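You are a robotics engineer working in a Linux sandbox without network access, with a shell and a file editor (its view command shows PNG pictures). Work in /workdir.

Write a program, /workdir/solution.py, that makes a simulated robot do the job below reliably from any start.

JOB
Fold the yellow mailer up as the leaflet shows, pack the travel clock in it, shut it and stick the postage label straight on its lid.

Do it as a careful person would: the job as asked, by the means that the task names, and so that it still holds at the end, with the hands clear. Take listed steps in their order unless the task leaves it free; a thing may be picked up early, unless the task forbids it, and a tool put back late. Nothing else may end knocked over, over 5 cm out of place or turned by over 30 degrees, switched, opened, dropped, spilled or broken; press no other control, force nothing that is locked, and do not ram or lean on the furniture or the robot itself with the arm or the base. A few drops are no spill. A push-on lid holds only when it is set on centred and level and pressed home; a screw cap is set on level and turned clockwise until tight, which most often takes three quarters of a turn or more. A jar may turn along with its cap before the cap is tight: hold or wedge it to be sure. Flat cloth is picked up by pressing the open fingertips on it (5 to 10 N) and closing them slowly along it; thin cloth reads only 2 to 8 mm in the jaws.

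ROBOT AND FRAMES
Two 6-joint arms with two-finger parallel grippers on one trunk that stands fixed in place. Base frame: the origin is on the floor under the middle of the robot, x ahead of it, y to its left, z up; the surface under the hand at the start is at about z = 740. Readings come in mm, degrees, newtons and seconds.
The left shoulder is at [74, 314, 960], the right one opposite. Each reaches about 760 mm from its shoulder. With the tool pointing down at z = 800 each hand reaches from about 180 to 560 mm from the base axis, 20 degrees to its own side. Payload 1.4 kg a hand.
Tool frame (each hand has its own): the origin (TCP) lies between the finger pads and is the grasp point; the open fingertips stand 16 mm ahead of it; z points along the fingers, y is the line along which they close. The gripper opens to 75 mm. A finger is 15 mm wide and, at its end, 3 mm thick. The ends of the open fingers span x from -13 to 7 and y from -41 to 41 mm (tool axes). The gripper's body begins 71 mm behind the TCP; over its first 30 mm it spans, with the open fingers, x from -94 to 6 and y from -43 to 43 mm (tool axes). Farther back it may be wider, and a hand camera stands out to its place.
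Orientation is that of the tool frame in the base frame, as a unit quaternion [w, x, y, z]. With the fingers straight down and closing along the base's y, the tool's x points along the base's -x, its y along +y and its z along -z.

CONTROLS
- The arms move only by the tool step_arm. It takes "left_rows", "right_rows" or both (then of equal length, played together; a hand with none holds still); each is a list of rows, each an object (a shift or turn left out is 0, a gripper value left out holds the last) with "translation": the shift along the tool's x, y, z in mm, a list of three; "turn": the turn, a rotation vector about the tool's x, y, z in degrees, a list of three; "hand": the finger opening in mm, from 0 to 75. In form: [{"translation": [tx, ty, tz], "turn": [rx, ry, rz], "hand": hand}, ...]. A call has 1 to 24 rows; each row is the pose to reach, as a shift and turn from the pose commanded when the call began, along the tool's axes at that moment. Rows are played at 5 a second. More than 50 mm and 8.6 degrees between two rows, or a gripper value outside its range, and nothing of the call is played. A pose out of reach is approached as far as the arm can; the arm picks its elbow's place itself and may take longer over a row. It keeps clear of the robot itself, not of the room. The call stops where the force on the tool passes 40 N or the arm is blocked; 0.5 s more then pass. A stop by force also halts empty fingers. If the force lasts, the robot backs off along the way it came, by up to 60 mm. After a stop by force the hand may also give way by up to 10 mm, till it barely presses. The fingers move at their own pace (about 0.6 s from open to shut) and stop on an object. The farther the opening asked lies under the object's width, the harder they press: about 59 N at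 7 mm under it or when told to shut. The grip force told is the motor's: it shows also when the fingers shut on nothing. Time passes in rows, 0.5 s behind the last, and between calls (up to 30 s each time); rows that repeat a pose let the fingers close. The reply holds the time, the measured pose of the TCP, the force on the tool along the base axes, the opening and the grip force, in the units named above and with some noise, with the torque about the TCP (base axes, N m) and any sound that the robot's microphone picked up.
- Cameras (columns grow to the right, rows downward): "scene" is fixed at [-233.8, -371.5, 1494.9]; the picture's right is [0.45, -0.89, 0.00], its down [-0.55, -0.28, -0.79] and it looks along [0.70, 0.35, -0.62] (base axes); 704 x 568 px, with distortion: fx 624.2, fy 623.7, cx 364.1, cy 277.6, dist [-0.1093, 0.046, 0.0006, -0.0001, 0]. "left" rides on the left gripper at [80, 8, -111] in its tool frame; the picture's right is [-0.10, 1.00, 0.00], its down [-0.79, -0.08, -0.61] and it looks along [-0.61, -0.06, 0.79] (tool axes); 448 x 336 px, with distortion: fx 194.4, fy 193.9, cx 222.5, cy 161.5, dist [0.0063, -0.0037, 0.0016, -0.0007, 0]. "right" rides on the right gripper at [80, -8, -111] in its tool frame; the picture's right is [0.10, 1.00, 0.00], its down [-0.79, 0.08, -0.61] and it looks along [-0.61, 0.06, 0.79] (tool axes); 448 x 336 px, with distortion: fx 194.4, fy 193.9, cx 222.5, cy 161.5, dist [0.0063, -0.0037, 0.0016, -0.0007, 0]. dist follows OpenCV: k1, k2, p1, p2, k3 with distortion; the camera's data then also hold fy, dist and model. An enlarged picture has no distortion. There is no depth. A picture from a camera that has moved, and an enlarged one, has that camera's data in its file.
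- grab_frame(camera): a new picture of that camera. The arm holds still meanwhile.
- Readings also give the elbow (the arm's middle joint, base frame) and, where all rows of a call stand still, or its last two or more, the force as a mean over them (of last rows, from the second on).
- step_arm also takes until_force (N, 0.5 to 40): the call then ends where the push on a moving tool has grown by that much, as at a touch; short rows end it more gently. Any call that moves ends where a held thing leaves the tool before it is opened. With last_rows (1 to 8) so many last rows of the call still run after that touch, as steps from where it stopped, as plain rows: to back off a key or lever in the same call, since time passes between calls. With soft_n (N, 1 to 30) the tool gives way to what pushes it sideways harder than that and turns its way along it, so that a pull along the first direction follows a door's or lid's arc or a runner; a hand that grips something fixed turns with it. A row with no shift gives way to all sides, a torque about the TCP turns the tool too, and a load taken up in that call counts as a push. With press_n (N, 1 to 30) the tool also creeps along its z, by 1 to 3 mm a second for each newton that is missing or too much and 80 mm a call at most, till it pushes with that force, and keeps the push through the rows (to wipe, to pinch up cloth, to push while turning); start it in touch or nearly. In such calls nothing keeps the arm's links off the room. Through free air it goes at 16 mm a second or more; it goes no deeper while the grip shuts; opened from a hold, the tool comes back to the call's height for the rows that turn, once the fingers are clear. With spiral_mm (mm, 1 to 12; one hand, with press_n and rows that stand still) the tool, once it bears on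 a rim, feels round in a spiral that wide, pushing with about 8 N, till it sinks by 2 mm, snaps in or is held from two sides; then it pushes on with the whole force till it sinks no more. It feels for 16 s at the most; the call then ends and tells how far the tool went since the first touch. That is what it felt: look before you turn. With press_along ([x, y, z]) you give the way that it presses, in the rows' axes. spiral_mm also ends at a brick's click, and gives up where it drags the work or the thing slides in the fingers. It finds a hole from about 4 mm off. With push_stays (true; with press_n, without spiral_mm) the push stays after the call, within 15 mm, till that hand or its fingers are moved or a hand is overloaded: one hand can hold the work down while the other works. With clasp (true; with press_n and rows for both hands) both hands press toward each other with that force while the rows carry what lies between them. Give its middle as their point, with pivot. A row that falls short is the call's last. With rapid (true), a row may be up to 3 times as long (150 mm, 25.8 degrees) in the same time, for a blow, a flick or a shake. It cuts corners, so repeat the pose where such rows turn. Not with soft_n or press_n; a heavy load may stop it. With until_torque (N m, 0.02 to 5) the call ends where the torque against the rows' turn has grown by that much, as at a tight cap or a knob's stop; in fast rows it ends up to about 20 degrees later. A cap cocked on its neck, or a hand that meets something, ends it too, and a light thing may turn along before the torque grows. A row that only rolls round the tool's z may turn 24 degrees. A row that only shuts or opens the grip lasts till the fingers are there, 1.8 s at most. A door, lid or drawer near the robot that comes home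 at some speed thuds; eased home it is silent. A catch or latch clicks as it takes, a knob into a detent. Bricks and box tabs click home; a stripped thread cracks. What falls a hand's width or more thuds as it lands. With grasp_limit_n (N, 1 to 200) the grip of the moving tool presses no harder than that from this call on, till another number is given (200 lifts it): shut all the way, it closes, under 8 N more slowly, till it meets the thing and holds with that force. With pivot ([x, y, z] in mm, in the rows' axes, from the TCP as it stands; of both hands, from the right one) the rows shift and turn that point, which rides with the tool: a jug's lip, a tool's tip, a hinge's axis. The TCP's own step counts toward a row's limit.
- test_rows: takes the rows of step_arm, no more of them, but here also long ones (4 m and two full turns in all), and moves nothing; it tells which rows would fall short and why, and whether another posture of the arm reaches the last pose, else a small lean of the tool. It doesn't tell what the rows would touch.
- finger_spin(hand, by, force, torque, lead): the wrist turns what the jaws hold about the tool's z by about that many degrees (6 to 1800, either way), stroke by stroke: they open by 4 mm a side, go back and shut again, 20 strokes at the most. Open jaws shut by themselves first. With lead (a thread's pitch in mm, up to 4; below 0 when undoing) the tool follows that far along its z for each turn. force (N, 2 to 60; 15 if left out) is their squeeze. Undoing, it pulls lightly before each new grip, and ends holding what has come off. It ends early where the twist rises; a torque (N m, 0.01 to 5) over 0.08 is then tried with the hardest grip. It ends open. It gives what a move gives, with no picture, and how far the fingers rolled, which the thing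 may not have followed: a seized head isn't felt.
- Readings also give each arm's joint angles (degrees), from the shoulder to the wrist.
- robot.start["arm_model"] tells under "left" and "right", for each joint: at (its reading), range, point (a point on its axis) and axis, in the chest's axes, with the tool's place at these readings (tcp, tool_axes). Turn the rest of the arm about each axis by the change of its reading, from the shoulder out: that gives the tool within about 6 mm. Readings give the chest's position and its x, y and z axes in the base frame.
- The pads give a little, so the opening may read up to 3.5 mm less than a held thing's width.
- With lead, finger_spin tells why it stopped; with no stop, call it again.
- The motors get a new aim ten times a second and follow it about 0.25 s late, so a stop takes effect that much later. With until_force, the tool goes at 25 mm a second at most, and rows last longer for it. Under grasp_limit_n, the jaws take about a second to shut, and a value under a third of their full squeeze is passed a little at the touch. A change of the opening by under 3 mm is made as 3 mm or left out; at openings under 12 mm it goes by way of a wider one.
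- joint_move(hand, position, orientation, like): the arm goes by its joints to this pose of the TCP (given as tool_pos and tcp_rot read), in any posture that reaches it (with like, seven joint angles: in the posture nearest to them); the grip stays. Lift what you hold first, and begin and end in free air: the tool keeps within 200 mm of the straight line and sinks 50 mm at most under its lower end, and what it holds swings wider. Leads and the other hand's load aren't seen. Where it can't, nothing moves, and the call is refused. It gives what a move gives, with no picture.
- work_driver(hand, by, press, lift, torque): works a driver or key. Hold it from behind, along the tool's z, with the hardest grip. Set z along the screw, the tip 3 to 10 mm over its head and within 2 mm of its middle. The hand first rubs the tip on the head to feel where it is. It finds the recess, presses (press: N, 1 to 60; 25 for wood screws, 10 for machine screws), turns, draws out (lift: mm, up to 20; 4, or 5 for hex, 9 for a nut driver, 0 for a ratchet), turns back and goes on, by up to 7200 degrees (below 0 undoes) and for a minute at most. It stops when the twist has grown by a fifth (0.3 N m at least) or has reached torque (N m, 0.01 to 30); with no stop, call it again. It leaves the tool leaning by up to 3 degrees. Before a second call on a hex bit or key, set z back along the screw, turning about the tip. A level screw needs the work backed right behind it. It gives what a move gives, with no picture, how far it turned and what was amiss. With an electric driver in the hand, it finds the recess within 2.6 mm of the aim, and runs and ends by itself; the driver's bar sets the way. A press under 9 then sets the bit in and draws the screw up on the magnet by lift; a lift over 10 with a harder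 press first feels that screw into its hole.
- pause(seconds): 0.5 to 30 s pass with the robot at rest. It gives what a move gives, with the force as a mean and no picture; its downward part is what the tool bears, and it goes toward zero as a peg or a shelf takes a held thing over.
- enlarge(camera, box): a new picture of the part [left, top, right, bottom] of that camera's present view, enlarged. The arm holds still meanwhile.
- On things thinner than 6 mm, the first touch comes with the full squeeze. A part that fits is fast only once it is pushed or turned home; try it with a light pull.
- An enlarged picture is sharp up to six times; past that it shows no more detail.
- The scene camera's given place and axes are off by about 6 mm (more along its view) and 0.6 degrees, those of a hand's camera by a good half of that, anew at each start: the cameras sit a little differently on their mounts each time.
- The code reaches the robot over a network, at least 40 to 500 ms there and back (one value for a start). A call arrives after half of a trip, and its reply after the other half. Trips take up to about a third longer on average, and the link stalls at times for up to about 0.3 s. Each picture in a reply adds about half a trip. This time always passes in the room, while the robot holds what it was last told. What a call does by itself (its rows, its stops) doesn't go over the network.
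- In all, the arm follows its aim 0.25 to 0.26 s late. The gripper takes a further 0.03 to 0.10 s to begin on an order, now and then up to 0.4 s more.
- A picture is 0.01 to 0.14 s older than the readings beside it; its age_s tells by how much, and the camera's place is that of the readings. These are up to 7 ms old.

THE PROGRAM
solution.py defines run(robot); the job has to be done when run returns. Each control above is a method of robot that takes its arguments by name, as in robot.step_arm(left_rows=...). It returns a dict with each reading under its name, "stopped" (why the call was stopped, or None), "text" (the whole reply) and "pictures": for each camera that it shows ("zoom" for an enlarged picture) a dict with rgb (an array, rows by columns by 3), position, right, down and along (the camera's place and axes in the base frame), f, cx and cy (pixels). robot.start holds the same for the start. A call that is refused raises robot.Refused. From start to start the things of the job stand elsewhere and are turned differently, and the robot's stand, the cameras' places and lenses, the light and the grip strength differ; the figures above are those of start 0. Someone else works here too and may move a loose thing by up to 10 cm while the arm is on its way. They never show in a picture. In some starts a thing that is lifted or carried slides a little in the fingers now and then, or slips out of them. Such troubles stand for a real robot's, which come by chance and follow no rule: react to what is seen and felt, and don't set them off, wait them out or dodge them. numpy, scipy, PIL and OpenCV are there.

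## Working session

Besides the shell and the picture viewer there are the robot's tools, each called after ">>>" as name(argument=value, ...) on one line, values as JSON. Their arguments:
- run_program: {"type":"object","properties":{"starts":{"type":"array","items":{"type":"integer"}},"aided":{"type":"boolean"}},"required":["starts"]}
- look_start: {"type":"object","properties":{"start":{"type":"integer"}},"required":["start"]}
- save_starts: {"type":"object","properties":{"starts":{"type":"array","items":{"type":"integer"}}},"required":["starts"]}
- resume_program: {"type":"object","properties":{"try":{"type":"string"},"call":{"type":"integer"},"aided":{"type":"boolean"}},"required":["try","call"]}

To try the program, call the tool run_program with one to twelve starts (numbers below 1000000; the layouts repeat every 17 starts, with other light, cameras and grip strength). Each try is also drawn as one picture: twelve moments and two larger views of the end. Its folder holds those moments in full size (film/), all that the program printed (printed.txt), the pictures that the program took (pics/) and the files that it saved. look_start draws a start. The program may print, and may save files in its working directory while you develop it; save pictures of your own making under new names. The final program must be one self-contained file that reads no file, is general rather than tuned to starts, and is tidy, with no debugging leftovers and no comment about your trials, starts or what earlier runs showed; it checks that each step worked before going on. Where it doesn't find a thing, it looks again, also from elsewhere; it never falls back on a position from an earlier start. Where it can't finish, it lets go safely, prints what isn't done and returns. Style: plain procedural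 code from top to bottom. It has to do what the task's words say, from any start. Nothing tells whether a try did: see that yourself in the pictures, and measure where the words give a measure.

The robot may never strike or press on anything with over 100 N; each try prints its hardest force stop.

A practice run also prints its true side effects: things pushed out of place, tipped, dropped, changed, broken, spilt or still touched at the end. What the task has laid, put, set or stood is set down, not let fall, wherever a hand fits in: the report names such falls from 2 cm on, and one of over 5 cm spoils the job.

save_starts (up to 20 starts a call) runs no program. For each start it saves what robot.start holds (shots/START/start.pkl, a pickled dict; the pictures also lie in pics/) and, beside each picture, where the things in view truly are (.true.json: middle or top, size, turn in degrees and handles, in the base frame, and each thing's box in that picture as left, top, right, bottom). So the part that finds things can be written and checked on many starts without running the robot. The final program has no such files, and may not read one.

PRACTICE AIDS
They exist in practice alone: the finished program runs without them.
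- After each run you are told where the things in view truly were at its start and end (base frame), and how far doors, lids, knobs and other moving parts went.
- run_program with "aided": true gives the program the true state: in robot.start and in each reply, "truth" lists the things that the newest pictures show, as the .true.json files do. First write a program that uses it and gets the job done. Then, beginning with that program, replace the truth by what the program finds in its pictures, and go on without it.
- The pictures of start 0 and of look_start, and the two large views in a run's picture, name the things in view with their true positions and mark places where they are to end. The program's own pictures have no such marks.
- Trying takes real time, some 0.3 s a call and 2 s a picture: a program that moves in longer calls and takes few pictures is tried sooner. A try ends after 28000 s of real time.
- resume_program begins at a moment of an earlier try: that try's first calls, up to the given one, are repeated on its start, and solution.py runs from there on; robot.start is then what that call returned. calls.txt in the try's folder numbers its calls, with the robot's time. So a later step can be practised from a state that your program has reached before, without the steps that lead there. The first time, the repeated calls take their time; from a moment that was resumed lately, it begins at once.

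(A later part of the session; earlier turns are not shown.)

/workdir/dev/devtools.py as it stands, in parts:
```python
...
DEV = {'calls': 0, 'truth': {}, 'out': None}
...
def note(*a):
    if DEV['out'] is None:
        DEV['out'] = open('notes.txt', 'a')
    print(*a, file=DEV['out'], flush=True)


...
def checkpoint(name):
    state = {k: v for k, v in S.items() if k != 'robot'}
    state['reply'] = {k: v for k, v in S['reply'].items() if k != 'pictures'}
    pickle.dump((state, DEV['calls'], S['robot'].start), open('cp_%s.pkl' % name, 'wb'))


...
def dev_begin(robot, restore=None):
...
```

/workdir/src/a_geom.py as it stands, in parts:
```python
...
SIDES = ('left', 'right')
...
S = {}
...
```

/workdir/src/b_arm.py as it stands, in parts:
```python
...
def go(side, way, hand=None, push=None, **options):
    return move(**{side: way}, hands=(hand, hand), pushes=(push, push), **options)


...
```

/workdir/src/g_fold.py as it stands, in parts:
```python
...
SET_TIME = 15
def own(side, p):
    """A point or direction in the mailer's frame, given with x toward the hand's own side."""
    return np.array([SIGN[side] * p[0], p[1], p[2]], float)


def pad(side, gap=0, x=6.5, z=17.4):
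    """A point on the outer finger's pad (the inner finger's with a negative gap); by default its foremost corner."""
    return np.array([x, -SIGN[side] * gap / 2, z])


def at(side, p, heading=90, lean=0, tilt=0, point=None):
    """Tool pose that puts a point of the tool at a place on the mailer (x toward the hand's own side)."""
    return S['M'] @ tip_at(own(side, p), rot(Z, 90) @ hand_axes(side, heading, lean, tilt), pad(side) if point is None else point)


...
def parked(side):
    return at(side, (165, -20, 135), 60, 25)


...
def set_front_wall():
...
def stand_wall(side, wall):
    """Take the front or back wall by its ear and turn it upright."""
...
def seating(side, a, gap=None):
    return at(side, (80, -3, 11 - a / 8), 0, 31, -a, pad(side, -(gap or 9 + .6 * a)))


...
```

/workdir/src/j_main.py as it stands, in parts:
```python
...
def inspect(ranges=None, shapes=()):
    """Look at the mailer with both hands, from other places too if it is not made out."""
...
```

```bash
cd /workdir && awk '/== raise_wing 126/,/== set_back_wall/' runs/072_start1/notes.txt | cut -c1-130 | sed -n 4,40p; for s in 7 10 12; do echo "--- $s"; grep -E "^==|fit|place|STOP" runs/072_start$s/notes.txt | grep -v "== inspect" | awk '/fit/{n++; if(n>2) next} !/fit/{n=0} {print}' | cut -c1-110 | tr '\n' ';' | sed 's/== //g; s/  fit//g; s/ s0.00[0-9]//g'; echo; done
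```

```text
== inspect 129 
#130 t189 L(-127 151 94) e(-2 -1 0) f(0 0 0) o74.9 R(59 -59 89) e(-1 1 -1) f(1 0 1) o74.5  |  
#131 t191 L(-85 149 10) e(0 -2 -1) f(0 0 0) o22.0  |  
#132 t192 L(-84 150 12) e(1 -2 0) f(0 0 0) o2.1  M 332 50 742 y-91 t0 | lw=47 
#133 t194 L(-85 149 11) e(1 -2 0) f(0 0 0) o2.1 R(60 -102 89) e(-1 1 -1) f(1 0 1) o74.5  M 374 53 742 y-89 t0 |  
#134 t196 R(30 -73 11) e(0 -3 0) f(0 0 0) o14.0  |  
#135 t198 R(34 -78 -2) e(4 -8 -5) f(0 0 -19) o14.0  |  
#136 t202 L(-86 135 78) e(0 -1 -2) f(-1 -1 0) o2.1  M 371 53 758 y-89 t19 | F=19 
#137 t204 R(30 -69 54) e(0 1 1) f(0 0 0) o14.0  |  
#138 t206 L(-85 149 12) e(1 -2 1) f(0 -1 0) o2.1  M 374 52 742 y-89 t0 |  
#139 t207  |  
#140 t209 R(-2 5 12) e(-2 0 1) f(0 0 0) o50.0  |  
#141 t211 R(4 1 -1) e(4 -4 -4) f(0 0 -15) o50.0  M 374 52 741 y-89 t0 |  
#142 t216 L(-85 79 96) e(1 -1 -2) f(-1 -3 2) o2.1  M 373 53 741 y-88 t0 | B=68 
#143 t218 L(-87 127 63) e(-1 -3 -2) f(0 0 0) o2.1  | B=33 
#144 t220 L(-86 127 63) e(-1 -3 -2) f(0 0 0) o22.0  |  
#145 t221 L(-126 109 103) e(-1 2 3) f(1 1 -1) o22.0  |  
#146 t223 R(2 5 91) e(2 0 -2) f(1 0 0) o50.0  |  
#147 t224 L(-127 107 151) e(-2 1 1) f(0 0 -1) o22.0  |  
== break_creases 147 
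#148 t227 L(-112 29 127) e(2 2 1) f(0 0 0) o74.9 R(113 28 129) e(0 2 2) f(0 0 -1) o74.9  |  
  fit 0.96 s0.000 d(2 -0 0.7) F=17/19 B=32/32
== inspect 150 
#151 t232 L(-179 0 90) e(1 0 0) f(0 0 0) o74.9 R(112 185 103) e(1 0 -2) f(0 0 0) o74.9  |  
#152 t234 L(-170 -2 12) e(2 -2 1) f(0 1 -1) o69.6  |  
#153 t236 L(-174 -3 0) e(-2 -3 -3) f(0 0 -24) o69.6  M 373 53 742 y-88 t0 |  
#154 t237 R(89 183 50) e(3 -2 0) f(0 0 0) o0.0  |  
#155 t241 R(87 51 115) e(1 -5 2) f(-1 -1 -1) o0.0  M 373 53 741 y-88 t0 | B=87 L=8 
#156 t243 R(86 -39 63) e(0 1 4) f(-1 -1 -4) o0.0  M 373 53 742 y-88 t0 | L=15 lbe=-2 rbe=-2 rw=4 
#157 t259  | L=12 lbe=-7 rbe=-7 
#158 t262 R(140 107 104) e(0 1 0) f(0 0 0) o0.0  | L=1 lbe=-1 rbe=-1 rw=2 
#159 t264 L(-169 1 75) e(3 1 2) f(0 0 0) o69.6  M 373 52 741 y-88 t0 |  
== set_back_wall 159 
--- 7
calibrate 29 ;place 0.0 60.88136597768795 115.55801202160552 365.0 60.88136597768795;slide_blank 56 ;calibrate 113 ;raise_wing 123 ; 0.99 d(-1 1 -0.2) lw=47/48;break_creases 144 ; 0.94 d(0 1 -0.3) F=17/18 B=32/32;set_back_wall 156 ; 0.98 d(-0 0 0.4) B=82/86;set_front_wall 171 ; 0.99 d(-0 1 0.1) F=81/81;fold_ears left 195 ; 1.00 d(1 -0 -0.2) B=73/72 lbe=76/80 lw=2/6;fold_ears left 208 ; 1.00 d(0 -0 -0.1) lfe=15/16 lbe=68/64;fold_ears left 226 ; 1.00 d(-0 -0 -0.0) F=77/76 lfe=84/84 lbe=80/83;fold_ears right 244 ; 1.00 d(-0 0 0.1) rfe=83/84 rbe=81/81;raise_side_wall right 258 ; 0.99 d(-1 0 0.3) ro=40/43;roll_side_wall right 268 ;pinch_side_wall right 282 ;seat_tab right 297 ;seat_tab right 313 ;seat_tab right 329 ;lock_side_wall right 332 ; 0.97 d(-6 -2 -1.2) F=90/91 B=87/89 ro=91/90 rt=90/79 ri=90/100 rfe=90/89 rbe=90/89;raise_side_wall left 346 ; 0.98 d(-1 -0 0.1) lo=41/43 lw=-4/-5;roll_side_wall left 356 ;pinch_side_wall left 360 ;seat_tab left 365 ;lock_side_wall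 left 368 ; 0.99 d(5 2 0.2) lo=89/89 lt=90/90 li=90/89 lfe=90/89 lbe=90/89;take_clock 381 12;pack_clock 389 ; 0.99 d(0 -2 0.3);fold_wing left 403 ; 0.98 d(-1 -1 0.3) lw=80/84;fold_wing right 417 ; 0.97 d(-1 3 0.1) rw=80/85;fork_tuck right 438 ;shut_lid 451 ; 0.99 d(7 10 -0.8) L=54/52 T=51/53 lw=90/87 rw=90/87;STOPPED None row 19 (row 19: the arm would meet the robot's body; short by 22.0 mm and 7.0 degrees);STOPPED None row 6 (row 6: the arm would meet the robot's body; short by 5.0 mm and 4.0 degrees);STOPPED None row 1 (row 1: the arm would meet the robot's body; short by 2.0 mm and 6.0 degrees);STOPPED None row 9 (row 9: the arm would meet the robot's body; short by 18.0 mm and 1.0 degrees);fork_tuck right 472 ;STOPPED None row 11 (row 11: the arm would meet the robot's body; short by 22.0 mm and 3.0 degrees);STOPPED None row 4 (row 4: the arm would meet the robot's body; short by 4.0 mm and 2.0 degrees);shut_lid 484 ;STOPPED None row 1 (row 1: the arm would meet the robot's body; short by 8.0 mm and 8.0 degrees); 0.47 s0.072 d(-6 51 10.4) L=95/52 T=100/68; 0.95 d(-6 52 10.7) L=52/52 T=66/68;STOPPED None row 1 (row 1: the arm would meet the robot's body; short by 6.0 mm and 8.0 degrees);slide_box 491 ;STOPPED None row 1 (row 1: the arm would meet the robot's body; short by 8.0 mm and 8.0 degrees); 0.92 d(-4 88 17.1);STOPPED None row 1 (row 1: the arm would meet the robot's body; short by 6.0 mm and 8.0 degrees);STOPPED None row 3 (row 3: the arm would meet the robot's body; short by 5.0 mm and 2.0 degrees);STOPPED None row 1 (row 1: the arm would meet the robot's body; short by 11.0 mm and 3.0 degrees);STOPPED None row 3 (row 3: the arm would meet the robot's body; short by 5.0 mm and 1.0 degrees);STOPPED None row 3 (row 3: the arm would meet the robot's body; short by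 5.0 mm and 1.0 degrees);STOPPED None row 2 (row 2: the arm would meet the robot's body; short by 5.0 mm and 2.0 degrees);STOPPED None row 1 (row 1: the arm would meet the robot's body; short by 3.0 mm and 1.0 degrees);STOPPED None row 2 (row 2: the arm would meet the robot's body; short by 5.0 mm and 2.0 degrees);fork_tuck right 512 ;STOPPED None row 1 (row 1: the arm would meet the robot's body; short by 16.0 mm and 8.0 degrees);STOPPED None row 6 (row 6: the arm would meet the robot's body; short by 10.0 mm and 2.0 degrees);shut_lid 524 ; -1.83 s0.662 d(33 -32 17.3) L=92/52 T=88/68; 0.92 d(-2 62 16.1) L=51/52 T=31/68;slide_box 531 ; -2.09 s0.710 d(7 24 -6.2) T=31/68; 0.86 d(-41 169 41.8) T=32/68;STOPPED stopped in row 14 (left hand): the force on the tool passed its limit at 46 N (the readings are from a;fork_tuck right 552 ;STOPPED stopped in row 4 (left hand): the force on the tool passed its limit at 43 N (the readings are from af;STOPPED None row 1 (row 1: joint 5 at its end (1 is at the shoulder); short by 12.0 mm and 6.0 degrees);shut_lid 564 ; -0.71 s0.274 d(16 -21 11.4) L=19/52 T=80/68; 0.46 d(-2 51 10.9) L=48/52 T=36/68;slide_box 572 ; 0.00 d(0 0 0.0); -0.04 s0.135 d(-136 130 63.8);
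--- 10
calibrate 29 ;place 0.0 186.3876860179826 184.02199362987028 365.0 186.3876860179826;take_clock 53 12;move_clock 59 ;slide_blank 67 ;calibrate 124 ;raise_wing 134 ; 0.98 d(1 -1 -0.0) lw=45/46;break_creases 155 ; 0.91 d(0 2 0.2) F=17/18 B=31/32;set_back_wall 167 ; 0.98 d(-0 0 0.1) B=81/84;set_front_wall 182 ; 0.98 d(-0 -1 0.4) F=81/80;fold_ears left 206 ; 0.99 d(1 1 -0.6) B=73/73 lfe=87/87 lbe=76/76 lw=3/5;fold_ears right 224 ; 0.97 d(-1 -1 0.2) F=73/69 rfe=67/67 rbe=80/80;raise_side_wall right 238 ; 0.99 d(-1 -0 0.3) ro=41/42 rfe=67/84;roll_side_wall right 248 ;pinch_side_wall right 262 ;seat_tab right 277 ;seat_tab right 293 ;seat_tab right 309 ;lock_side_wall right 313 ; 0.97 d(5 3 2.9) F=89/91 B=89/90 ro=91/90 rt=90/77 ri=90/102 rfe=90/90 rbe=90/89;raise_side_wall left 327 ; 0.95 d(-1 -1 0.2) lo=43/44 lbe=77/84;roll_side_wall left 337 ;pinch_side_wall left 341 ;seat_tab left 346 ;lock_side_wall left 349 ; 0.97 d(5 3 0.4) lo=89/89 lt=90/87 li=90/92 lbe=90/89;slide_box 356 ; 0.97 d(0 0 0.2);take_clock 369 12;pack_clock 377 ; 0.97 d(-0 -1 0.1);fold_wing left 391 ; 0.98 d(-0 -2 -0.2) lw=82/86;fold_wing right 405 ; 0.98 d(1 0 -0.4) rw=82/86;fork_tuck right 426 ;shut_lid 438 ; -1.69 s0.609 d(19 -32 4.2) L=88/53 T=84/39 lw=90/87 rw=90/87; -0.03 s0.068 d(11 29 4.2) L=41/53 T=8/39 lw=82/87 rw=82/87;slide_box 445 ; -1.21 s0.453 d(-15 15 9.5); 0.95 d(-31 112 7.5) lw=87/87;fork_tuck right 467 ;shut_lid 479 ; -2.16 s0.743 d(22 -2 -8.7) L=92/41 T=100/50 rw=90/86; -0.91 s0.346 d(-29 4 -14.8) L=34/41 T=29/50;slide_box 487 ; -1.75 s0.591 d(-1 9 -1.1); 0.94 d(-113 170 29.6);fork_tuck right 508 ;shut_lid 520 ; -0.22 s0.220 d(-13 45 19.7) L=90/40 T=73/62; -0.29 s0.175 d(-6 19 -0.9) L=43/40 T=38/62;slide_box 528 ; 0.97 d(8 32 15.7) L=39/36 T=33/63;STOPPED None row 15 (row 15: the arm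 would meet the robot's body; short by 32.0 mm and 2.0 degrees);fork_tuck right 549 ;STOPPED None row 4 (row 4: the arm would meet the robot's body; short by 6.0 mm and 3.0 degrees);STOPPED None row 6 (row 6: the arm would meet the robot's body; short by 21.0 mm and 4.0 degrees);shut_lid 561 ; -0.55 s0.212 d(8 5 4.7) L=39/53 T=26/63; 0.88 s0.014 d(5 63 1.0) L=51/53 T=103/63;slide_box 568 ; -1.70 s0.584 d(-9 2 6.7) T=103/63; 0.88 s0.023 d(-43 118 23.6) T=104/63;STOPPED None row 9 (row 9: joint 4 at its end (1 is at the shoulder); short by 39.0 mm and 4.0 degrees);STOPPED stopped in row 10 (right hand): the arm was blocked; the commanded pose is now the measured one ;STOPPED None row 1 (row 1: joint 3 at its end (1 is at the shoulder); short by 4.0 mm and 8.0 degrees);STOPPED None row 1 (row 1: joint 3 at its end (1 is at the shoulder); short by 8.0 mm and 7.0 degrees);STOPPED stopped in row 6 (right hand): the arm was blocked; the commanded pose is now the measured one ;STOPPED None row 1 (row 1: joint 3 at its end (1 is at the shoulder); short by 19.0 mm and 4.0 degrees);STOPPED None row 1 (row 1: joint 3 at its end (1 is at the shoulder); short by 25.0 mm and 4.0 degrees);STOPPED None row 1 (row 1: joint 3 at its end (1 is at the shoulder); short by 26.0 mm and 4.0 degrees);STOPPED None row 1 (row 1: joint 3 at its end (1 is at the shoulder); short by 24.0 mm and 4.0 degrees);STOPPED None row 1 (row 1: joint 3 at its end (1 is at the shoulder); short by 28.0 mm and 3.0 degrees);fork_tuck right 589 ;STOPPED stopped in row 5 (left hand): the force on the tool passed its limit at 44 N (the readings are from af;shut_lid 601 ; 0.95 d(9 -42 -11.8) T=46/49;
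--- 12
calibrate 29 ;place 237.38635060191154 -3.9043401856747835 106.09428544196214 365.0 50;slide_blank 50 ;calibrate 107 ;raise_wing 117 ; 0.98 d(-1 -0 0.0) lw=48/48;break_creases 138 ; 0.95 d(1 2 0.1) F=17/18 B=32/32;set_back_wall 150 ; 0.96 d(-0 0 -0.0) B=82/86;set_front_wall 165 ; 0.95 d(-2 -0 0.1) F=82/81;fold_ears left 189 ; 0.98 d(1 -0 -0.2) B=73/72 lfe=84/83 lbe=81/80 lw=-1/5;fold_ears right 207 ; 0.98 d(-1 1 0.2) rfe=80/81 rbe=81/81;raise_side_wall right 221 ; 0.97 d(0 -0 0.0) ro=42/44;roll_side_wall right 231 ;pinch_side_wall right 245 ;seat_tab right 260 ;seat_tab right 276 ;seat_tab right 292 ;lock_side_wall right 296 ; 0.33 s0.061 d(4 -17 10.7) F=89/82 B=87/82 lw=3/-6 ro=52/52 rt=90/35 ri=90/71 rfe=90/82 rbe=90/82; 0.81 d(7 -33 11.6) F=80/82 B=76/82 L=5/-1 rt=3/35 ri=3/71 rfe=81/82 rbe=81/82;slide_box 303 ; 0.97 d(-1 1 -0.0) lw=-6/-6 rt=51/35 ri=51/71;roll_side_wall right 313 ;pinch_side_wall right 327 ;seat_tab right 342 ;seat_tab right 358 ;seat_tab right 374 ;lock_side_wall right 378 ; 0.12 s0.112 d(-14 1 0.4) F=91/73 B=88/76 lfe=83/67 ro=90/13 rt=90/42 ri=90/42 rfe=90/79 rbe=90/80; 0.89 d(-57 0 -0.4) F=78/73 B=73/76 lfe=82/67 ro=7/13 rt=49/42 ri=48/42 rfe=85/79 rbe=86/80;slide_box 385 ; 0.98 d(-2 -2 0.5) lfe=82/67 rt=44/42 ri=42/42;roll_side_wall right 395 ;pinch_side_wall right 409 ;seat_tab right 424 ;seat_tab right 440 ;seat_tab right 456 ;lock_side_wall right 460 ; 0.91 s0.014 d(12 -4 2.0) F=83/81 B=80/79 L=-1/0 lw=-11/-6 ro=3/13 rt=90/36 ri=90/42 rfe=90/84 rbe=90/81;STOPPED stopped in row 11 (right hand): the force on the tool passed its limit at 82 N (the readings are from ;roll_side_wall right 470 ;STOPPED None row 7 (row 7: the arm would meet the other arm; short by 9.0 mm and 0.0 degrees);pinch_side_wall right 484 ;seat_tab right 499 ;seat_tab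 right 515 ;seat_tab right 531 ;lock_side_wall right 535 ; 0.89 s0.016 d(7 -3 0.1) ro=4/13 rt=90/35 ri=90/46 rfe=90/84 rbe=90/81;slide_box 542 ; 0.89 s0.016 d(0 3 -0.3) ro=5/13 rt=91/35 ri=91/46 rfe=90/84 rbe=90/81;STOPPED stopped in row 11 (right hand): the force on the tool passed its limit at 83 N (the readings are from ;roll_side_wall right 552 ;STOPPED None row 7 (row 7: the arm would meet the other arm; short by 16.0 mm and 0.0 degrees);STOPPED None row 2 (row 2: the arm would meet the other arm; short by 4.0 mm and 6.0 degrees);pinch_side_wall right 566 ;seat_tab right 581 ;seat_tab right 597 ;seat_tab right 613 ;lock_side_wall right 617 ; 0.83 s0.016 d(12 0 -1.1) F=88/73 lfe=82/40 ro=3/13 rt=90/35 ri=90/46 rfe=90/84 rbe=90/72; 0.84 s0.015 d(12 0 -1.1) F=82/73 lfe=82/40 ro=4/13 rt=90/35 ri=90/46 rbe=90/72;
```

```bash
cd /workdir && awk '/== fold_wing right 417/,/== shut_lid 451/' runs/072_start7/notes.txt | cut -c1-150 | sed -n 5,40p;  awk '/== fold_wing right 405/,/== shut_lid 438/' runs/072_start10/notes.txt | cut -c1-150 | sed -n 16,40p
```

```text
#421 t962 L(-166 -22 133) e(-1 -2 -2) f(0 0 1) o75.0 R(164 -21 135) e(-1 -1 0) f(0 0 1) o75.0  |  
#422 t965 L(-81 24 105) e(0 0 1) f(0 2 -2) o36.0  |  
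#423 t966 L(-81 26 105) e(0 2 2) f(0 0 0) o2.0  M 367 62 742 y-90 t0 | lw=80 
#424 t967 L(-84 26 105) e(0 2 2) f(0 0 0) o2.0  M 368 62 741 y-89 t0 | lw=75 
#425 t969 R(80 19 230) e(0 -1 0) f(0 0 0) o75.0  M 368 62 742 y-89 t0 |  
#426 t971 R(35 56 171) e(0 1 4) f(0 0 -1) o40.0  |  
#427 t972 R(35 55 170) e(0 -1 3) f(0 0 -1) o2.2  M 369 61 742 y-89 t0 |  
#428 t976 L(-86 28 106) e(-2 4 2) f(0 -2 1) o2.0 R(32 37 158) e(-3 -1 3) f(0 0 0) o2.0  M 372 67 742 y-89 t0 | T=70 
#429 t982  |  
#430 t984 R(33 45 167) e(-2 0 3) f(0 0 -1) o2.0  M 370 67 742 y-89 t0 | T=36 
#431 t986 R(61 22 200) e(-1 1 1) f(0 0 0) o30.0  |  
#432 t988 R(35 -6 215) e(0 -1 0) f(0 0 0) o30.0  |  
#433 t990 R(21 61 184) e(-1 -1 4) f(0 0 -1) o40.0  |  
#434 t992 L(-87 27 105) e(-4 2 1) f(0 0 -3) o2.0 R(22 53 173) e(0 -2 -2) f(0 -1 -1) o40.0  M 369 67 741 y-90 t0 | T=44 
#435 t993 L(-87 27 105) e(-3 2 1) f(0 0 -3) o2.0 R(22 49 162) e(0 3 -1) f(0 -1 -3) o39.8  | T=62 
#436 t994 L(-86 26 105) e(-2 1 1) f(0 0 -4) o2.0 R(22 47 155) e(0 3 3) f(0 0 -5) o40.0  | T=76 
#437 t996 L(-86 26 104) e(-2 1 1) f(0 -2 -3) o2.0 R(24 46 147) e(2 3 5) f(-1 2 -6) o37.2  | T=91 
#438 t997 L(-87 26 105) e(-3 1 1) f(0 0 -3) o2.0 R(22 43 143) e(0 1 9) f(-1 0 -7) o27.6  M 371 65 741 y-88 t0 | T=103 
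== fork_tuck right 438 
#439 t998 L(-79 26 106) e(-4 2 2) f(0 0 0) o2.0  M 371 65 743 y-87 t1 | lw=90 
#440 t1001 L(-75 -17 131) e(-1 1 0) f(0 -1 1) o30.0 R(26 43 140) e(4 0 7) f(-2 0 -6) o27.4  M 375 60 741 y-88 t0 | L=2 T=105 lw=84 
#441 t1004 L(-165 -21 134) e(0 -1 -1) f(0 0 0) o30.0  |  
#442 t1006 R(27 5 116) e(5 5 2) f(-1 -1 -5) o27.2  | B=92 L=28 T=121 
#443 t1008 R(32 -22 88) e(10 -12 -15) f(0 0 -4) o27.2  M 374 57 741 y-88 t0 | L=56 T=105 lw=87 rw=87 
#444 t1009 R(32 -28 77) e(10 -9 -14) f(0 0 -5) o27.2  | L=64 T=102 
#445 t1010 R(30 -25 80) e(8 0 1) f(-7 13 -13) o26.8  M 377 59 741 y-88 t0 | T=100  stopped in row 1 (right hand): the held thing left the tool; the co
#446 t1012 R(27 -26 76) e(5 -2 -2) f(-2 2 -6) o27.2  M 379 60 741 y-89 t0 | T=97 
#447 t1013 R(22 -24 76) e(0 3 9) f(-3 3 -8) o27.4  M 383 63 741 y-88 t0 |  
#448 t1014 R(18 -21 76) e(-4 7 17) f(-2 3 -8) o27.6  M 386 66 741 y-89 t0 |  
#449 t1018 R(24 -47 51) e(2 -4 2) f(-2 1 -7) o39.6  M 377 60 741 y-90 t0 | L=85 T=48 
#450 t1021 R(22 -47 56) e(0 -3 5) f(-2 1 -3) o39.6  M 378 61 741 y-90 t0 | T=45 
#451 t1022 R(22 -45 120) e(0 -1 -1) f(0 0 0) o39.6  M 375 60 741 y-90 t0 | L=52 T=53 
== shut_lid 451 
#420 t1030 R(35 -5 214) e(0 0 -1) f(0 0 0) o30.0  |  
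#421 t1033 R(22 63 179) e(0 1 -1) f(0 0 0) o40.1  M 371 80 742 y-90 t0 |  
#422 t1034 L(-82 25 104) e(1 1 1) f(-1 1 -2) o2.2 R(22 48 171) e(0 -7 -4) f(1 0 -1) o40.1  M 364 85 742 y-94 t0 | T=39 lw=78 
#423 t1036 L(-82 25 104) e(1 1 0) f(-1 0 -2) o2.2 R(22 45 162) e(0 -1 -1) f(0 -1 -3) o40.1  M 360 88 742 y-97 t0 | T=48 lw=82 
#424 t1038 L(-82 25 104) e(2 0 0) f(-1 -1 -2) o2.2 R(22 47 157) e(0 3 5) f(-1 0 -6) o40.1  M 360 88 741 y-97 t0 | T=54 
#425 t1039 L(-81 24 104) e(2 -1 0) f(0 -1 -3) o2.2 R(23 55 147) e(1 12 4) f(-1 1 -5) o37.2  M 357 91 741 y-99 t0 | T=39 
#426 t1041 L(-82 24 104) e(1 0 0) f(0 0 -3) o2.2 R(22 51 147) e(0 9 13) f(-2 -1 -7) o27.1  M 359 89 741 y-98 t0 |  
== fork_tuck right 426 
#427 t1042 L(-74 23 105) e(2 0 1) f(0 1 -1) o2.2  M 358 89 742 y-98 t0 | lw=99 
#428 t1046 L(-74 -18 130) e(0 0 -1) f(0 -2 2) o30.0  M 358 90 741 y-98 t0 | lw=86 
#429 t1049 L(-164 -18 136) e(1 2 1) f(0 0 0) o30.0  | L=0 
#430 t1052 R(15 -17 117) e(-7 -17 3) f(0 3 -6) o27.1  M 364 87 741 y-98 t0 | L=49 
#431 t1053 R(44 -29 72) e(22 -19 -31) f(2 -1 0) o27.1  M 378 61 741 y-92 t0 | L=78 lw=88 rw=88 
#432 t1055 R(48 -40 56) e(26 -22 -36) f(1 0 0) o27.1  | L=85 
#433 t1056 R(41 -37 55) e(19 -12 -23) f(-1 1 -1) o27.1  M 385 65 741 y-93 t0 |  
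#434 t1058 R(34 -35 52) e(12 -7 -15) f(-1 1 -2) o27.1  M 391 69 741 y-94 t0 | T=42 
#435 t1059 R(29 -33 50) e(7 -4 -8) f(-1 2 -3) o26.9  M 394 70 741 y-95 t0 | T=48 
#436 t1063 R(29 -50 46) e(7 -7 -3) f(-2 1 -6) o40.3  M 397 70 741 y-95 t0 | T=40 
#437 t1067 R(26 -49 44) e(4 -5 -7) f(1 0 2) o40.3  M 437 79 741 y-86 t0 | L=60 T=43 
#438 t1068 R(21 -42 120) e(-1 2 -1) f(0 0 1) o40.3  | L=53 T=39 
== shut_lid 438 
```

```bash
cd /workdir && cat > dev/x.py <<'E'
def run(robot):
    global SET_TIME, wait
    dev_begin(robot,('072_start0','150'))
    DEV['point'] = {s: pad(s) for s in SIDES}; DEV['step']=.5
    w=wait
    def wait(s):
        for k in range(4): w(30)
    set_front_wall()
    inspect()
    w(30); inspect()
E
./mk x; sed -n 149,152p runs/072_start0/calls.txt | cut -c1-100
```

```text
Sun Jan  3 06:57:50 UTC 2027
149 226.0 s grab_frame
150 226.1 s grab_frame
151 229.5 s step_arm
152 231.3 s step_arm
```

>>> resume_program(try="072_start0", call=150, aided=true)

```text
start 0: the program ran to its end; ended at 406 s after 22 calls; force stops 0; side effects: none; picture: runs/073_start0/film.png
truly, at the start (base frame, mm): yellow mailer middle [297.0, 98.0, 741.0], turned -72.0 degrees; travel clock middle [406.0, 403.0, 752.0], turned -163.0 degrees; yellow mailer inside top [300.0, 99.0, 743.0], turned -72.0 degrees; postage label middle [423.0, -301.0, 815.0], turned -68.0 degrees; letter box door of flat 8 middle [242.0, -546.0, 1007.0], turned to 0.0 degrees (shut 0.0, open 88.0); letter flap of flat 8 middle [242.0, -546.0, 1040.0], turned to -0.0 degrees (shut 0.0, open 80.0); letter box door of flat 7 middle [512.0, -546.0, 1007.0], turned to 0.0 degrees (shut 0.0, open 88.0); letter flap of flat 7 middle [512.0, -546.0, 1040.0], turned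 to -0.0 degrees (shut 0.0, open 80.0); label feeder middle [461.0, -285.0, 777.0], turned -68.0 degrees; yellow mailer left inner wall middle [246.0, 256.0, 741.0], turned to 0.0 degrees (shut 90.0, open 0.0); yellow mailer left wall top middle [254.0, 231.0, 741.0], turned to -0.0 degrees (shut 90.0, open 0.0); yellow mailer left outer wall middle [262.0, 205.0, 741.0], turned to -0.0 degrees (shut 90.0, open 0.0); yellow mailer left back ear middle [335.0, 222.0, 741.0], turned to 0.0 degrees (shut 90.0, open 0.0); yellow mailer left front ear middle [193.0, 177.0, 741.0], turned to -0.0 degrees (shut 90.0, open 0.0); yellow mailer left lid wing middle [412.0, 233.0, 741.0], turned to 0.0 degrees (shut 90.0, open 0.0); yellow mailer right inner wall middle [347.0, -61.0, 741.0], turned to 0.0 degrees (shut 90.0, open 0.0)
truly, at the end (base frame, mm): yellow mailer middle [359.0, 42.0, 741.0], turned -89.0 degrees; travel clock middle [406.0, 403.0, 752.0], turned -163.0 degrees; yellow mailer inside top [363.0, 43.0, 743.0], turned -89.0 degrees; postage label middle [423.0, -301.0, 815.0], turned -68.0 degrees; yellow mailer left lid wing middle [414.0, 132.0, 841.0], turned to 47.3 degrees (shut 90.0, open 0.0); yellow mailer right lid wing middle [428.0, -51.0, 839.0], turned to 1.4 degrees (shut 90.0, open 0.0); yellow mailer right front ear middle [304.0, -65.0, 764.0], turned to -1.4 degrees (shut 90.0, open 0.0); yellow mailer left front ear middle [302.0, 149.0, 764.0], turned to -1.4 degrees (shut 90.0, open 0.0); yellow mailer right outer wall middle [360.0, -70.0, 742.0], turned to 0.0 degrees (shut 90.0, open 0.0); yellow mailer left outer wall middle [357.0, 155.0, 742.0], turned to 0.0 degrees (shut 90.0, open 0.0); yellow mailer right wall top middle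 [360.0, -97.0, 742.0], turned to 0.2 degrees (shut 90.0, open 0.0); yellow mailer left wall top middle [357.0, 182.0, 742.0], turned to -0.1 degrees (shut 90.0, open 0.0); yellow mailer right back ear middle [416.0, -64.0, 764.0], turned to -0.8 degrees (shut 90.0, open 0.0); yellow mailer left back ear middle [414.0, 150.0, 764.0], turned to -0.8 degrees (shut 90.0, open 0.0); yellow mailer right inner wall middle [361.0, -124.0, 742.0], turned to 0.1 degrees (shut 90.0, open 0.0); yellow mailer left inner wall middle [357.0, 209.0, 742.0], turned to 0.1 degrees (shut 90.0, open 0.0)
truly, parts that move: letter box door of flat 8 turns from 0 (shut) to 88 (open) degrees: 0 at the start, 0 to 0 on the way, 0 at the end; letter flap of flat 8 turns from 0 (shut) to 80 (open) degrees: -0 at the start, -0 to -0 on the way, -0 at the end; letter box door of flat 7 turns from 0 (shut) to 88 (open) degrees: 0 at the start, 0 to 0 on the way, 0 at the end; letter flap of flat 7 turns from 0 (shut) to 80 (open) degrees: -0 at the start, -0 to -0 on the way, -0 at the end; yellow mailer left inner wall turns from 90 (shut) to 0 (open) degrees: 0 at the start, 0 to 0.1 on the way, 0.1 at the end; yellow mailer left wall top turns from 90 (shut) to 0 (open) degrees: -0 at the start, -0.1 to -0 on the way, -0.1 at the end; yellow mailer left outer wall turns from 90 (shut) to 0 (open) degrees: -0 at the start, -0 to 1 on the way, 0 at the end; yellow mailer left back ear turns from 90 (shut) to 0 (open) degrees: 0 at the start, -7.3 to 0 on the way, -0.8 at the end
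```

```bash
cd /workdir && ./nt 73 | grep -E "F=|fit" | cut -c1-150; grep -rl "SET_TIME\|wait(30)\|seconds=30" runs/*/solution.py 2>/dev/null | head -3; ls runs/073_start0; ls dev pics | head -60
```

```text
#151 t228 L(-101 -36 88) e(-1 -1 -2) f(0 0 1) o75.0 R(91 -70 90) e(1 0 0) f(-1 0 -1) o75.0  M 356 43 742 y-90 t0 | F=18 L=1 lbe=-1 lw=48 rw=1 
#155 t236 R(42 -70 23) e(-3 7 9) f(-2 6 -2) o40.3  M 357 43 741 y-90 t0 | F=28 
#156 t240 R(46 -17 35) e(1 -16 14) f(0 4 -3) o40.3  M 358 42 741 y-89 t0 | F=108 rbe=-1 
#157 t242 R(45 -3 24) e(0 -1 3) f(0 3 -6) o40.3  | F=135 lfe=-1 rfe=-1 
#162 t367 R(45 -82 43) e(0 1 1) f(0 0 -1) o40.0  | F=80 
  fit 0.99 s0.000 d(-1 3 1.0) F=81/80 B=79/79 lw=46/47
  fit 0.99 s0.000 d(1 -0 -0.2)
runs/069_start0/solution.py
runs/069_start10/solution.py
runs/069_start8/solution.py
calls.txt
cp_165.pkl
cp_168.pkl
cp_172.pkl
film
film.png
notes.txt
pics
printed.txt
solution.py
views
dev:
base.py
c2.py
c3.py
c4.py
caldata.pkl
devtools.py
e1.py
f.py
kin.py
lay.py
m.py
m2.py
m3.py
m4.py
off.py
rect.npy
rect.py
t.py
util.py
vis0.py
x.py

pics:
all0.png
all1.png
m.png
rect.png
```

```bash
cd /workdir && f(){ awk '/== roll_side_wall right/{p=1} p{print} /== lock_side_wall right/{exit}' runs/$1/notes.txt | sed -E 's/ t[0-9]+ / /; s/L\([^)]*\) e\([^)]*\) f\([^)]*\) o[0-9.]+/L/; s/ 74[0-9] y/ y/' | grep -E "R\(|=|click" | cut -c1-110; }; f 072_start7; echo; f 072_start12 | head -32;  awk '/== roll_side_wall left/{p=1} p{print} /== lock_side_wall left/{exit}' runs/072_start7/notes.txt | cut -c1-130
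```

```text
== roll_side_wall right 268 
#271 L R(72 4 27) e(-1 4 5) f(0 0 -2) o44.6  M 368 61 y-89 t0 | lfe=70 ro=87 ri=76 rfe=88 rbe=88 
#272 L  M 367 60 y-90 t0 | F=89 lfe=85 
#273 L  M 367 60 y-90 t0 | F=82 
#276 L  M 368 60 y-90 t0 | lbe=70 
#277 L  M 368 62 y-89 t0 | lfe=98 lbe=85 ro=83 rt=55 
#278 L  M 368 62 y-89 t0 | lfe=110 lbe=83 
#279 L  M 367 61 y-88 t0 | lfe=84 
#280 L  | B=83 L=1 
#281 R(84 3 12) e(0 3 1) f(0 0 -2) o8.2  M 367 65 y-89 t1 | ro=90 rt=61 ri=119 
== pinch_side_wall right 282 
#284 L  M 367 64 y-89 t1 | lfe=70 
#285 L  M 367 63 y-89 t0 | F=89 lfe=86 
#289 L R(86 3 12) e(2 3 1) f(0 0 -2) o8.4  | lbe=70 
#290 L  M 366 63 y-89 t0 | lbe=86 
#291 L  | lbe=83 
#293 L  | B=88 
#294 R(86 2 11) e(2 2 0) f(0 0 -6) o8.6  M 367 63 y-89 t0 |  
#295 R(87 -1 11) e(0 2 0) f(2 0 -8) o10.8  M 367 64 y-90 t1 | rt=65 ri=115 
#296 R(83 0 11) e(-6 3 -1) f(3 0 -7) o14.4  M 369 70 y-91 t0 | rt=73 ri=108 
#297 R(84 -1 10) e(-6 2 -2) f(3 0 -7) o17.6  |  
== seat_tab right 297 
#298 R(81 -1 10) e(-4 2 -1) f(1 -1 -4) o8.6  M 364 69 y-90 t1 | rt=62 ri=118 
#300 L R(84 -1 9) e(-1 2 -2) f(0 -1 -4) o8.4  M 364 66 y-90 t0 | lfe=70 
#301 L  M 366 66 y-91 t0 | F=92 lfe=84 
#303 L  M 365 66 y-90 t0 | lw=-5 
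#304 L  | lw=-8 
#305 L  M 365 65 y-90 t0 | lbe=71 
#306 L  M 365 65 y-90 t0 | lbe=88 lw=-5 
#307 L  M 365 65 y-90 t0 | lbe=83 
#309 L  M 364 65 y-90 t0 | B=91 L=-4 
#311 R(85 -3 9) e(-1 0 -2) f(3 0 -7) o10.6  M 365 65 y-90 t0 | rt=67 ri=113 
#312 R(81 -2 8) e(-8 1 -3) f(3 0 -7) o14.0  M 367 72 y-91 t0 | rt=76 ri=105 
#313 R(82 -2 9) e(-8 1 -4) f(4 0 -7) o17.6  M 367 72 y-91 t0 | L=-6 rt=78 ri=103 
== seat_tab right 313 
#314 R(81 -4 8) e(-3 -1 -3) f(1 -1 -4) o8.6  M 361 68 y-90 t1 | L=-2 rt=66 ri=114 
#316 L R(84 -4 8) e(-1 -1 -3) f(0 -1 -4) o8.6  M 361 65 y-90 t0 | lfe=72 
#317 L  M 363 66 y-90 t0 | lfe=85 
#321 L  M 362 65 y-90 t0 | lbe=70 
#322 L  | lbe=87 
#323 L  M 362 65 y-90 t0 | lbe=83 
#327 R(87 -5 7) e(0 -2 -4) f(3 0 -7) o10.6  M 362 64 y-90 t0 | L=-4 rt=70 ri=110 
#328 R(78 -3 7) e(-10 0 -5) f(4 0 -6) o13.6  M 366 74 y-91 t0 | rt=78 ri=102 
#329 R(79 -3 7) e(-11 0 -5) f(4 1 -6) o17.2  M 367 75 y-91 t0 |   heard: click
== seat_tab right 329 
#330 R(83 -4 9) e(-7 -1 -3) f(1 0 -2) o27.2  M 366 72 y-91 t0 | L=-1 ri=100 
#331 R(95 -3 14) e(-1 0 -1) f(0 0 0) o42.2  M 365 68 y-91 t0 |  
#332 R(86 -5 76) e(0 0 1) f(0 0 0) o50.2  M 365 69 y-91 t0 |  
== lock_side_wall right 332 

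== roll_side_wall right 231 
#232 L  | rfe=96 
#234 L  M 371 46 y-91 t0 | lfe=70 
#235 L  | F=89 lfe=85 rfe=89 rbe=93 
#236 L  M 371 45 y-91 t0 | F=82 ro=88 rbe=91 
#238 L  | rt=53 rbe=88 
#239 L R(73 5 26) e(0 5 4) f(0 0 -2) o44.9  | lbe=70 ri=75 
#240 L  M 372 46 y-90 t0 | lbe=86 ro=83 
#241 L  | lbe=80 
#242 L  M 372 45 y-90 t0 | B=83 lfe=81 
#243 L  | L=1 
#244 R(83 2 13) e(-1 2 2) f(0 0 -3) o8.2  M 369 51 y-90 t2 | ro=90 rt=61 ri=119 
== pinch_side_wall right 245 
#247 L  M 370 50 y-91 t1 | lfe=70 
#248 L R(85 2 13) e(1 2 2) f(0 0 -3) o8.4  M 370 49 y-90 t1 | F=88 lfe=86 
#249 L  | lfe=83 
#252 L  M 369 47 y-90 t1 | lbe=70 
#253 L  M 368 47 y-90 t0 | lbe=86 
#254 L  | lbe=80 
#256 L  | B=87 
#257 R(87 1 13) e(3 1 2) f(-1 1 -8) o8.6  |  
#258 R(88 -1 13) e(1 2 2) f(2 0 -9) o11.3  M 369 48 y-90 t0 |  
#259 R(88 -2 12) e(-1 1 1) f(3 0 -9) o15.1  M 369 49 y-91 t0 | rt=66 ri=114 
#260 R(88 -3 12) e(-1 0 0) f(3 1 -8) o18.5  M 369 50 y-91 t0 |  
== seat_tab right 260 
#261 R(81 -2 10) e(-4 1 -1) f(1 -1 -4) o8.4  M 368 52 y-91 t1 | rt=60 ri=119 
#263 L  M 368 51 y-91 t1 | lfe=70 
#264 L R(83 -2 9) e(-2 1 -2) f(1 -1 -4) o8.4  M 368 51 y-91 t0 | F=91 lfe=85 
#266 L  | lw=-6 
#267 L  | lw=-8 
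#268 L  M 368 50 y-91 t0 | lbe=70 
#269 L  M 367 50 y-91 t0 | lbe=88 lw=-6 
== roll_side_wall left 356 
#357 t810 R(44 -12 56) e(-1 0 1) f(0 0 0) o23.8  |  
#358 t812 R(164 -19 136) e(-1 1 1) f(0 0 0) o23.8  |  
#359 t816 L(-79 7 17) e(5 7 6) f(0 1 -5) o8.4  M 367 60 745 y-91 t2 | B=89 lo=90 lt=71 li=109 
#360 t817  M 368 60 745 y-91 t2 |  
== pinch_side_wall left 360 
#361 t818  |  
#362 t819 L(-78 6 17) e(6 6 6) f(0 1 -9) o8.8  M 367 60 745 y-91 t2 |  
#363 t821 L(-80 5 16) e(7 8 5) f(-3 0 -9) o10.0  M 367 60 741 y-91 t0 | lt=77 li=103 
#364 t822 L(-82 5 15) e(7 8 4) f(-3 0 -9) o14.0  | lt=89 li=91  heard: click
#365 t824 L(-82 5 16) e(7 8 4) f(-3 0 -10) o17.0  | lt=92 li=89 
== seat_tab left 365 
#366 t826 L(-87 -2 10) e(3 1 -2) f(0 -1 -1) o27.0  M 366 62 741 y-91 t0 |  
#367 t827 L(-97 -2 14) e(-1 1 0) f(1 -1 0) o42.0  M 365 64 741 y-91 t0 |  
#368 t828 L(-86 -4 76) e(0 1 1) f(0 0 -1) o50.0  |  
== lock_side_wall left 368 
```

```bash
cd /workdir && cat > dev/x.py <<'E'
def run(robot):
    dev_begin(robot,('072_start12','245'))
    DEV['point'] = {s: pad(s) for s in SIDES}; DEV['step']=.8
    side,other='right','left'
    for wall in ('front','back'): stand_wall(other, wall)
    go(other, parked(other))
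    checkpoint('seat'); note('cp',DEV['calls'])
    go(side, (S['aim'][side], -10 * Z), rows=3, grasp_limit_n=36)
    for a in (4, 8, 12, 16, 20, 24):
        go(side, (seating(side, a), own(side, (2, 0, -18))), rows=2)
        note(S['reply']['right_force'],S['reply']['right_gripper_force'])
E
./mk x
```

```text
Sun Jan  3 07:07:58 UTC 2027
```

>>> resume_program(try="072_start12", call=245, aided=true)

```text
start 12: the program ran to its end; ended at 532 s after 18 calls; force stops 0; side effects: lp mailer right side is still touched; lp mailer right inner is still touched; lp mailer lid is still touched; picture: runs/074_start12/film.png
truly, at the start (base frame, mm): yellow mailer middle [368.0, -20.0, 741.0], turned -113.0 degrees; travel clock middle [423.0, 353.0, 752.0], turned 50.0 degrees; yellow mailer inside top [371.0, -22.0, 743.0], turned -113.0 degrees; postage label middle [492.0, -296.0, 815.0], turned -70.0 degrees; yellow mailer right outer wall middle [324.0, -124.0, 741.0], turned to -0.0 degrees (shut 90.0, open 0.0); yellow mailer right wall top middle [313.0, -149.0, 741.0], turned to 0.0 degrees (shut 90.0, open 0.0); yellow mailer right front ear middle [258.0, -90.0, 741.0], turned to -0.0 degrees (shut 90.0, open 0.0); yellow mailer right inner wall middle [303.0, -173.0, 741.0], turned to 0.0 degrees (shut 90.0, open 0.0); yellow mailer right back ear middle [394.0, -148.0, 741.0], turned to 0.0 degrees (shut 90.0, open 0.0); yellow mailer left front ear middle [341.0, 107.0, 741.0], turned to -0.0 degrees (shut 90.0, open 0.0); yellow mailer front wall middle [299.0, 9.0, 741.0], turned to 0.0 degrees (shut 90.0, open 0.0); yellow mailer back wall middle [438.0, -50.0, 741.0], turned to -0.0 degrees (shut 90.0, open 0.0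); yellow mailer right lid wing middle [470.0, -165.0, 741.0], turned to 0.0 degrees (shut 90.0, open 0.0); yellow mailer left outer wall middle [412.0, 84.0, 741.0], turned to -0.0 degrees (shut 90.0, open 0.0); yellow mailer left wall top middle [422.0, 109.0, 741.0], turned to -0.0 degrees (shut 90.0, open 0.0); yellow mailer left inner wall middle [433.0, 133.0, 741.0], turned to 0.0 degrees (shut 90.0, open 0.0)
truly, at the end (base frame, mm): yellow mailer middle [373.0, 56.0, 741.0], turned -93.0 degrees; travel clock middle [423.0, 353.0, 752.0], turned 50.0 degrees; yellow mailer inside top [377.0, 55.0, 743.0], turned -93.0 degrees; postage label middle [492.0, -296.0, 815.0], turned -70.0 degrees; yellow mailer right outer wall middle [369.0, -32.0, 766.0], turned to 90.6 degrees (shut 90.0, open 0.0); yellow mailer right inner wall middle [370.0, -26.0, 767.0], turned to 99.0 degrees (shut 90.0, open 0.0); yellow mailer right wall top middle [369.0, -29.0, 790.0], turned to 81.5 degrees (shut 90.0, open 0.0); yellow mailer right back ear middle [400.0, -31.0, 765.0], turned to 90.0 degrees (shut 90.0, open 0.0); yellow mailer right front ear middle [339.0, -28.0, 765.0], turned to 90.0 degrees (shut 90.0, open 0.0); yellow mailer right lid wing middle [425.0, -41.0, 840.0], turned to 1.4 degrees (shut 90.0, open 0.0); yellow mailer back wall middle [426.0, 53.0, 766.0], turned to 87.4 degrees (shut 90.0, open 0.0); yellow mailer front wall middle [321.0, 58.0, 765.0], turned to 87.5 degrees (shut 90.0, open 0.0); yellow mailer left lid wing middle [433.0, 147.0, 841.0], turned to 4.9 degrees (shut 90.0, open 0.0); yellow mailer lid middle [430.0, 53.0, 839.0], turned to -1.0 degrees (shut 90.0, open 0.0); yellow mailer left front ear middle [347.0, 145.0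, 765.0], turned to 82.8 degrees (shut 90.0, open 0.0); yellow mailer left inner wall middle [381.0, 222.0, 742.0], turned to 0.1 degrees (shut 90.0, open 0.0)
truly, parts that move: yellow mailer right outer wall turns from 90 (shut) to 0 (open) degrees: -0 at the start, -0 to 92.1 on the way, 90.6 at the end; yellow mailer right wall top turns from 90 (shut) to 0 (open) degrees: 0 at the start, 0 to 81.5 on the way, 81.5 at the end; yellow mailer right front ear turns from 90 (shut) to 0 (open) degrees: -0 at the start, -3.8 to 140.1 on the way, 90 at the end; yellow mailer right inner wall turns from 90 (shut) to 0 (open) degrees: 0 at the start, 0 to 119.2 on the way, 99 at the end; yellow mailer right back ear turns from 90 (shut) to 0 (open) degrees: 0 at the start, -6.8 to 136.7 on the way, 90 at the end; yellow mailer left front ear turns from 90 (shut) to 0 (open) degrees: -0 at the start, -3.8 to 139.1 on the way, 82.8 at the end; yellow mailer front wall turns from 90 (shut) to 0 (open) degrees: 0 at the start, 0 to 136.3 on the way, 87.5 at the end; yellow mailer back wall turns from 90 (shut) to 0 (open) degrees: -0 at the start, -0 to 87.4 on the way, 87.4 at the end
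```

```bash
cd /workdir && ./nt | tail -22 | cut -c1-130
```

```text
#249 t510 L(-87 -17 18) e(0 -1 -1) f(0 0 0) o22.1  | lfe=83 
#250 t511 L(-93 -33 67) e(0 0 1) f(0 0 -1) o22.1  | lw=5 
#251 t514 L(-97 15 26) e(3 0 2) f(0 0 -1) o30.0 R(85 2 13) e(1 2 2) f(0 0 -3) o8.4  M 370 48 743 y-90 t1 |  
#252 t515 L(-100 15 24) e(0 1 0) f(0 -1 1) o2.2  M 369 47 743 y-90 t1 | lbe=70 
#253 t518 L(-89 10 19) e(-2 0 0) f(0 0 0) o2.2  M 368 47 741 y-90 t0 | lbe=86 
#254 t519 L(-89 10 19) e(-1 0 0) f(0 0 0) o22.1  M 368 47 742 y-90 t0 | lbe=80 
#255 t520 L(-113 -19 56) e(0 0 1) f(1 1 -1) o22.1  |  
#256 t522 L(-164 -20 136) e(1 0 1) f(0 0 -1) o22.1  | B=87 L=1 
cp 256
#257 t523 R(87 0 12) e(3 0 1) f(0 1 -11) o8.4  |  
#258 t525 R(88 -3 11) e(2 0 0) f(2 0 -18) o9.1  M 369 47 741 y-90 t0 | rt=62 ri=118 
[-0.1, -2.1, 21.0] 30.6
#259 t526 R(88 -3 11) e(2 0 0) f(2 0 -17) o10.8  | rt=66 ri=114 
[-2.1, -4.7, 19.5] 34.0
#260 t528 R(85 -3 11) e(-3 0 0) f(3 0 -17) o12.5  M 371 51 741 y-92 t0 | rt=72 ri=108 
[-1.4, -4.6, 20.4] 32.5
#261 t529 R(82 -2 10) e(-7 1 -1) f(3 1 -17) o14.2  M 373 56 741 y-93 t0 | rt=77 ri=103 
[-1.5, -2.5, 18.6] 31.4
#262 t531 R(82 -1 10) e(-8 2 -2) f(3 1 -16) o16.6  | L=0 rt=80 ri=100  heard: click
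[-2.3, -4.0, 20.9] 33.0
#263 t532 R(83 -1 10) e(-8 2 -3) f(3 1 -16) o19.7  | rt=82 ri=99 
[-1.0, -3.3, 19.0] 32.0
```

```bash
cd /workdir && cat > dev/x.py <<'E'
def run(robot):
    dev_begin(robot,('074_start12','seat'))
    DEV['point'] = {s: pad(s) for s in SIDES}; DEV['step']=.8
    side,other='right','left'
    go(side, (S['aim'][side], -14 * Z), rows=3, grasp_limit_n=50)
    for a in (4, 8, 12, 16, 20, 24):
        go(side, (seating(side, a), own(side, (3, 0, -26))), rows=2)
        note(S['reply']['right_force'],S['reply']['right_gripper_force'])
    go(side, (S['aim'][side], -3 * Z), rows=4)
    go(side, (S['aim'][side], -3 * Z), 29, rows=3)
    go(side, seating(side, 20, 34), 42, rows=2, grasp_limit_n=200)
    go(side, [at(side, (84, -5, 40), 0, 34, -5), at(side, (86, -5, 75), 0, 34)], 50)
E
./mk x
```

```text
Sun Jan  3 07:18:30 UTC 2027
```

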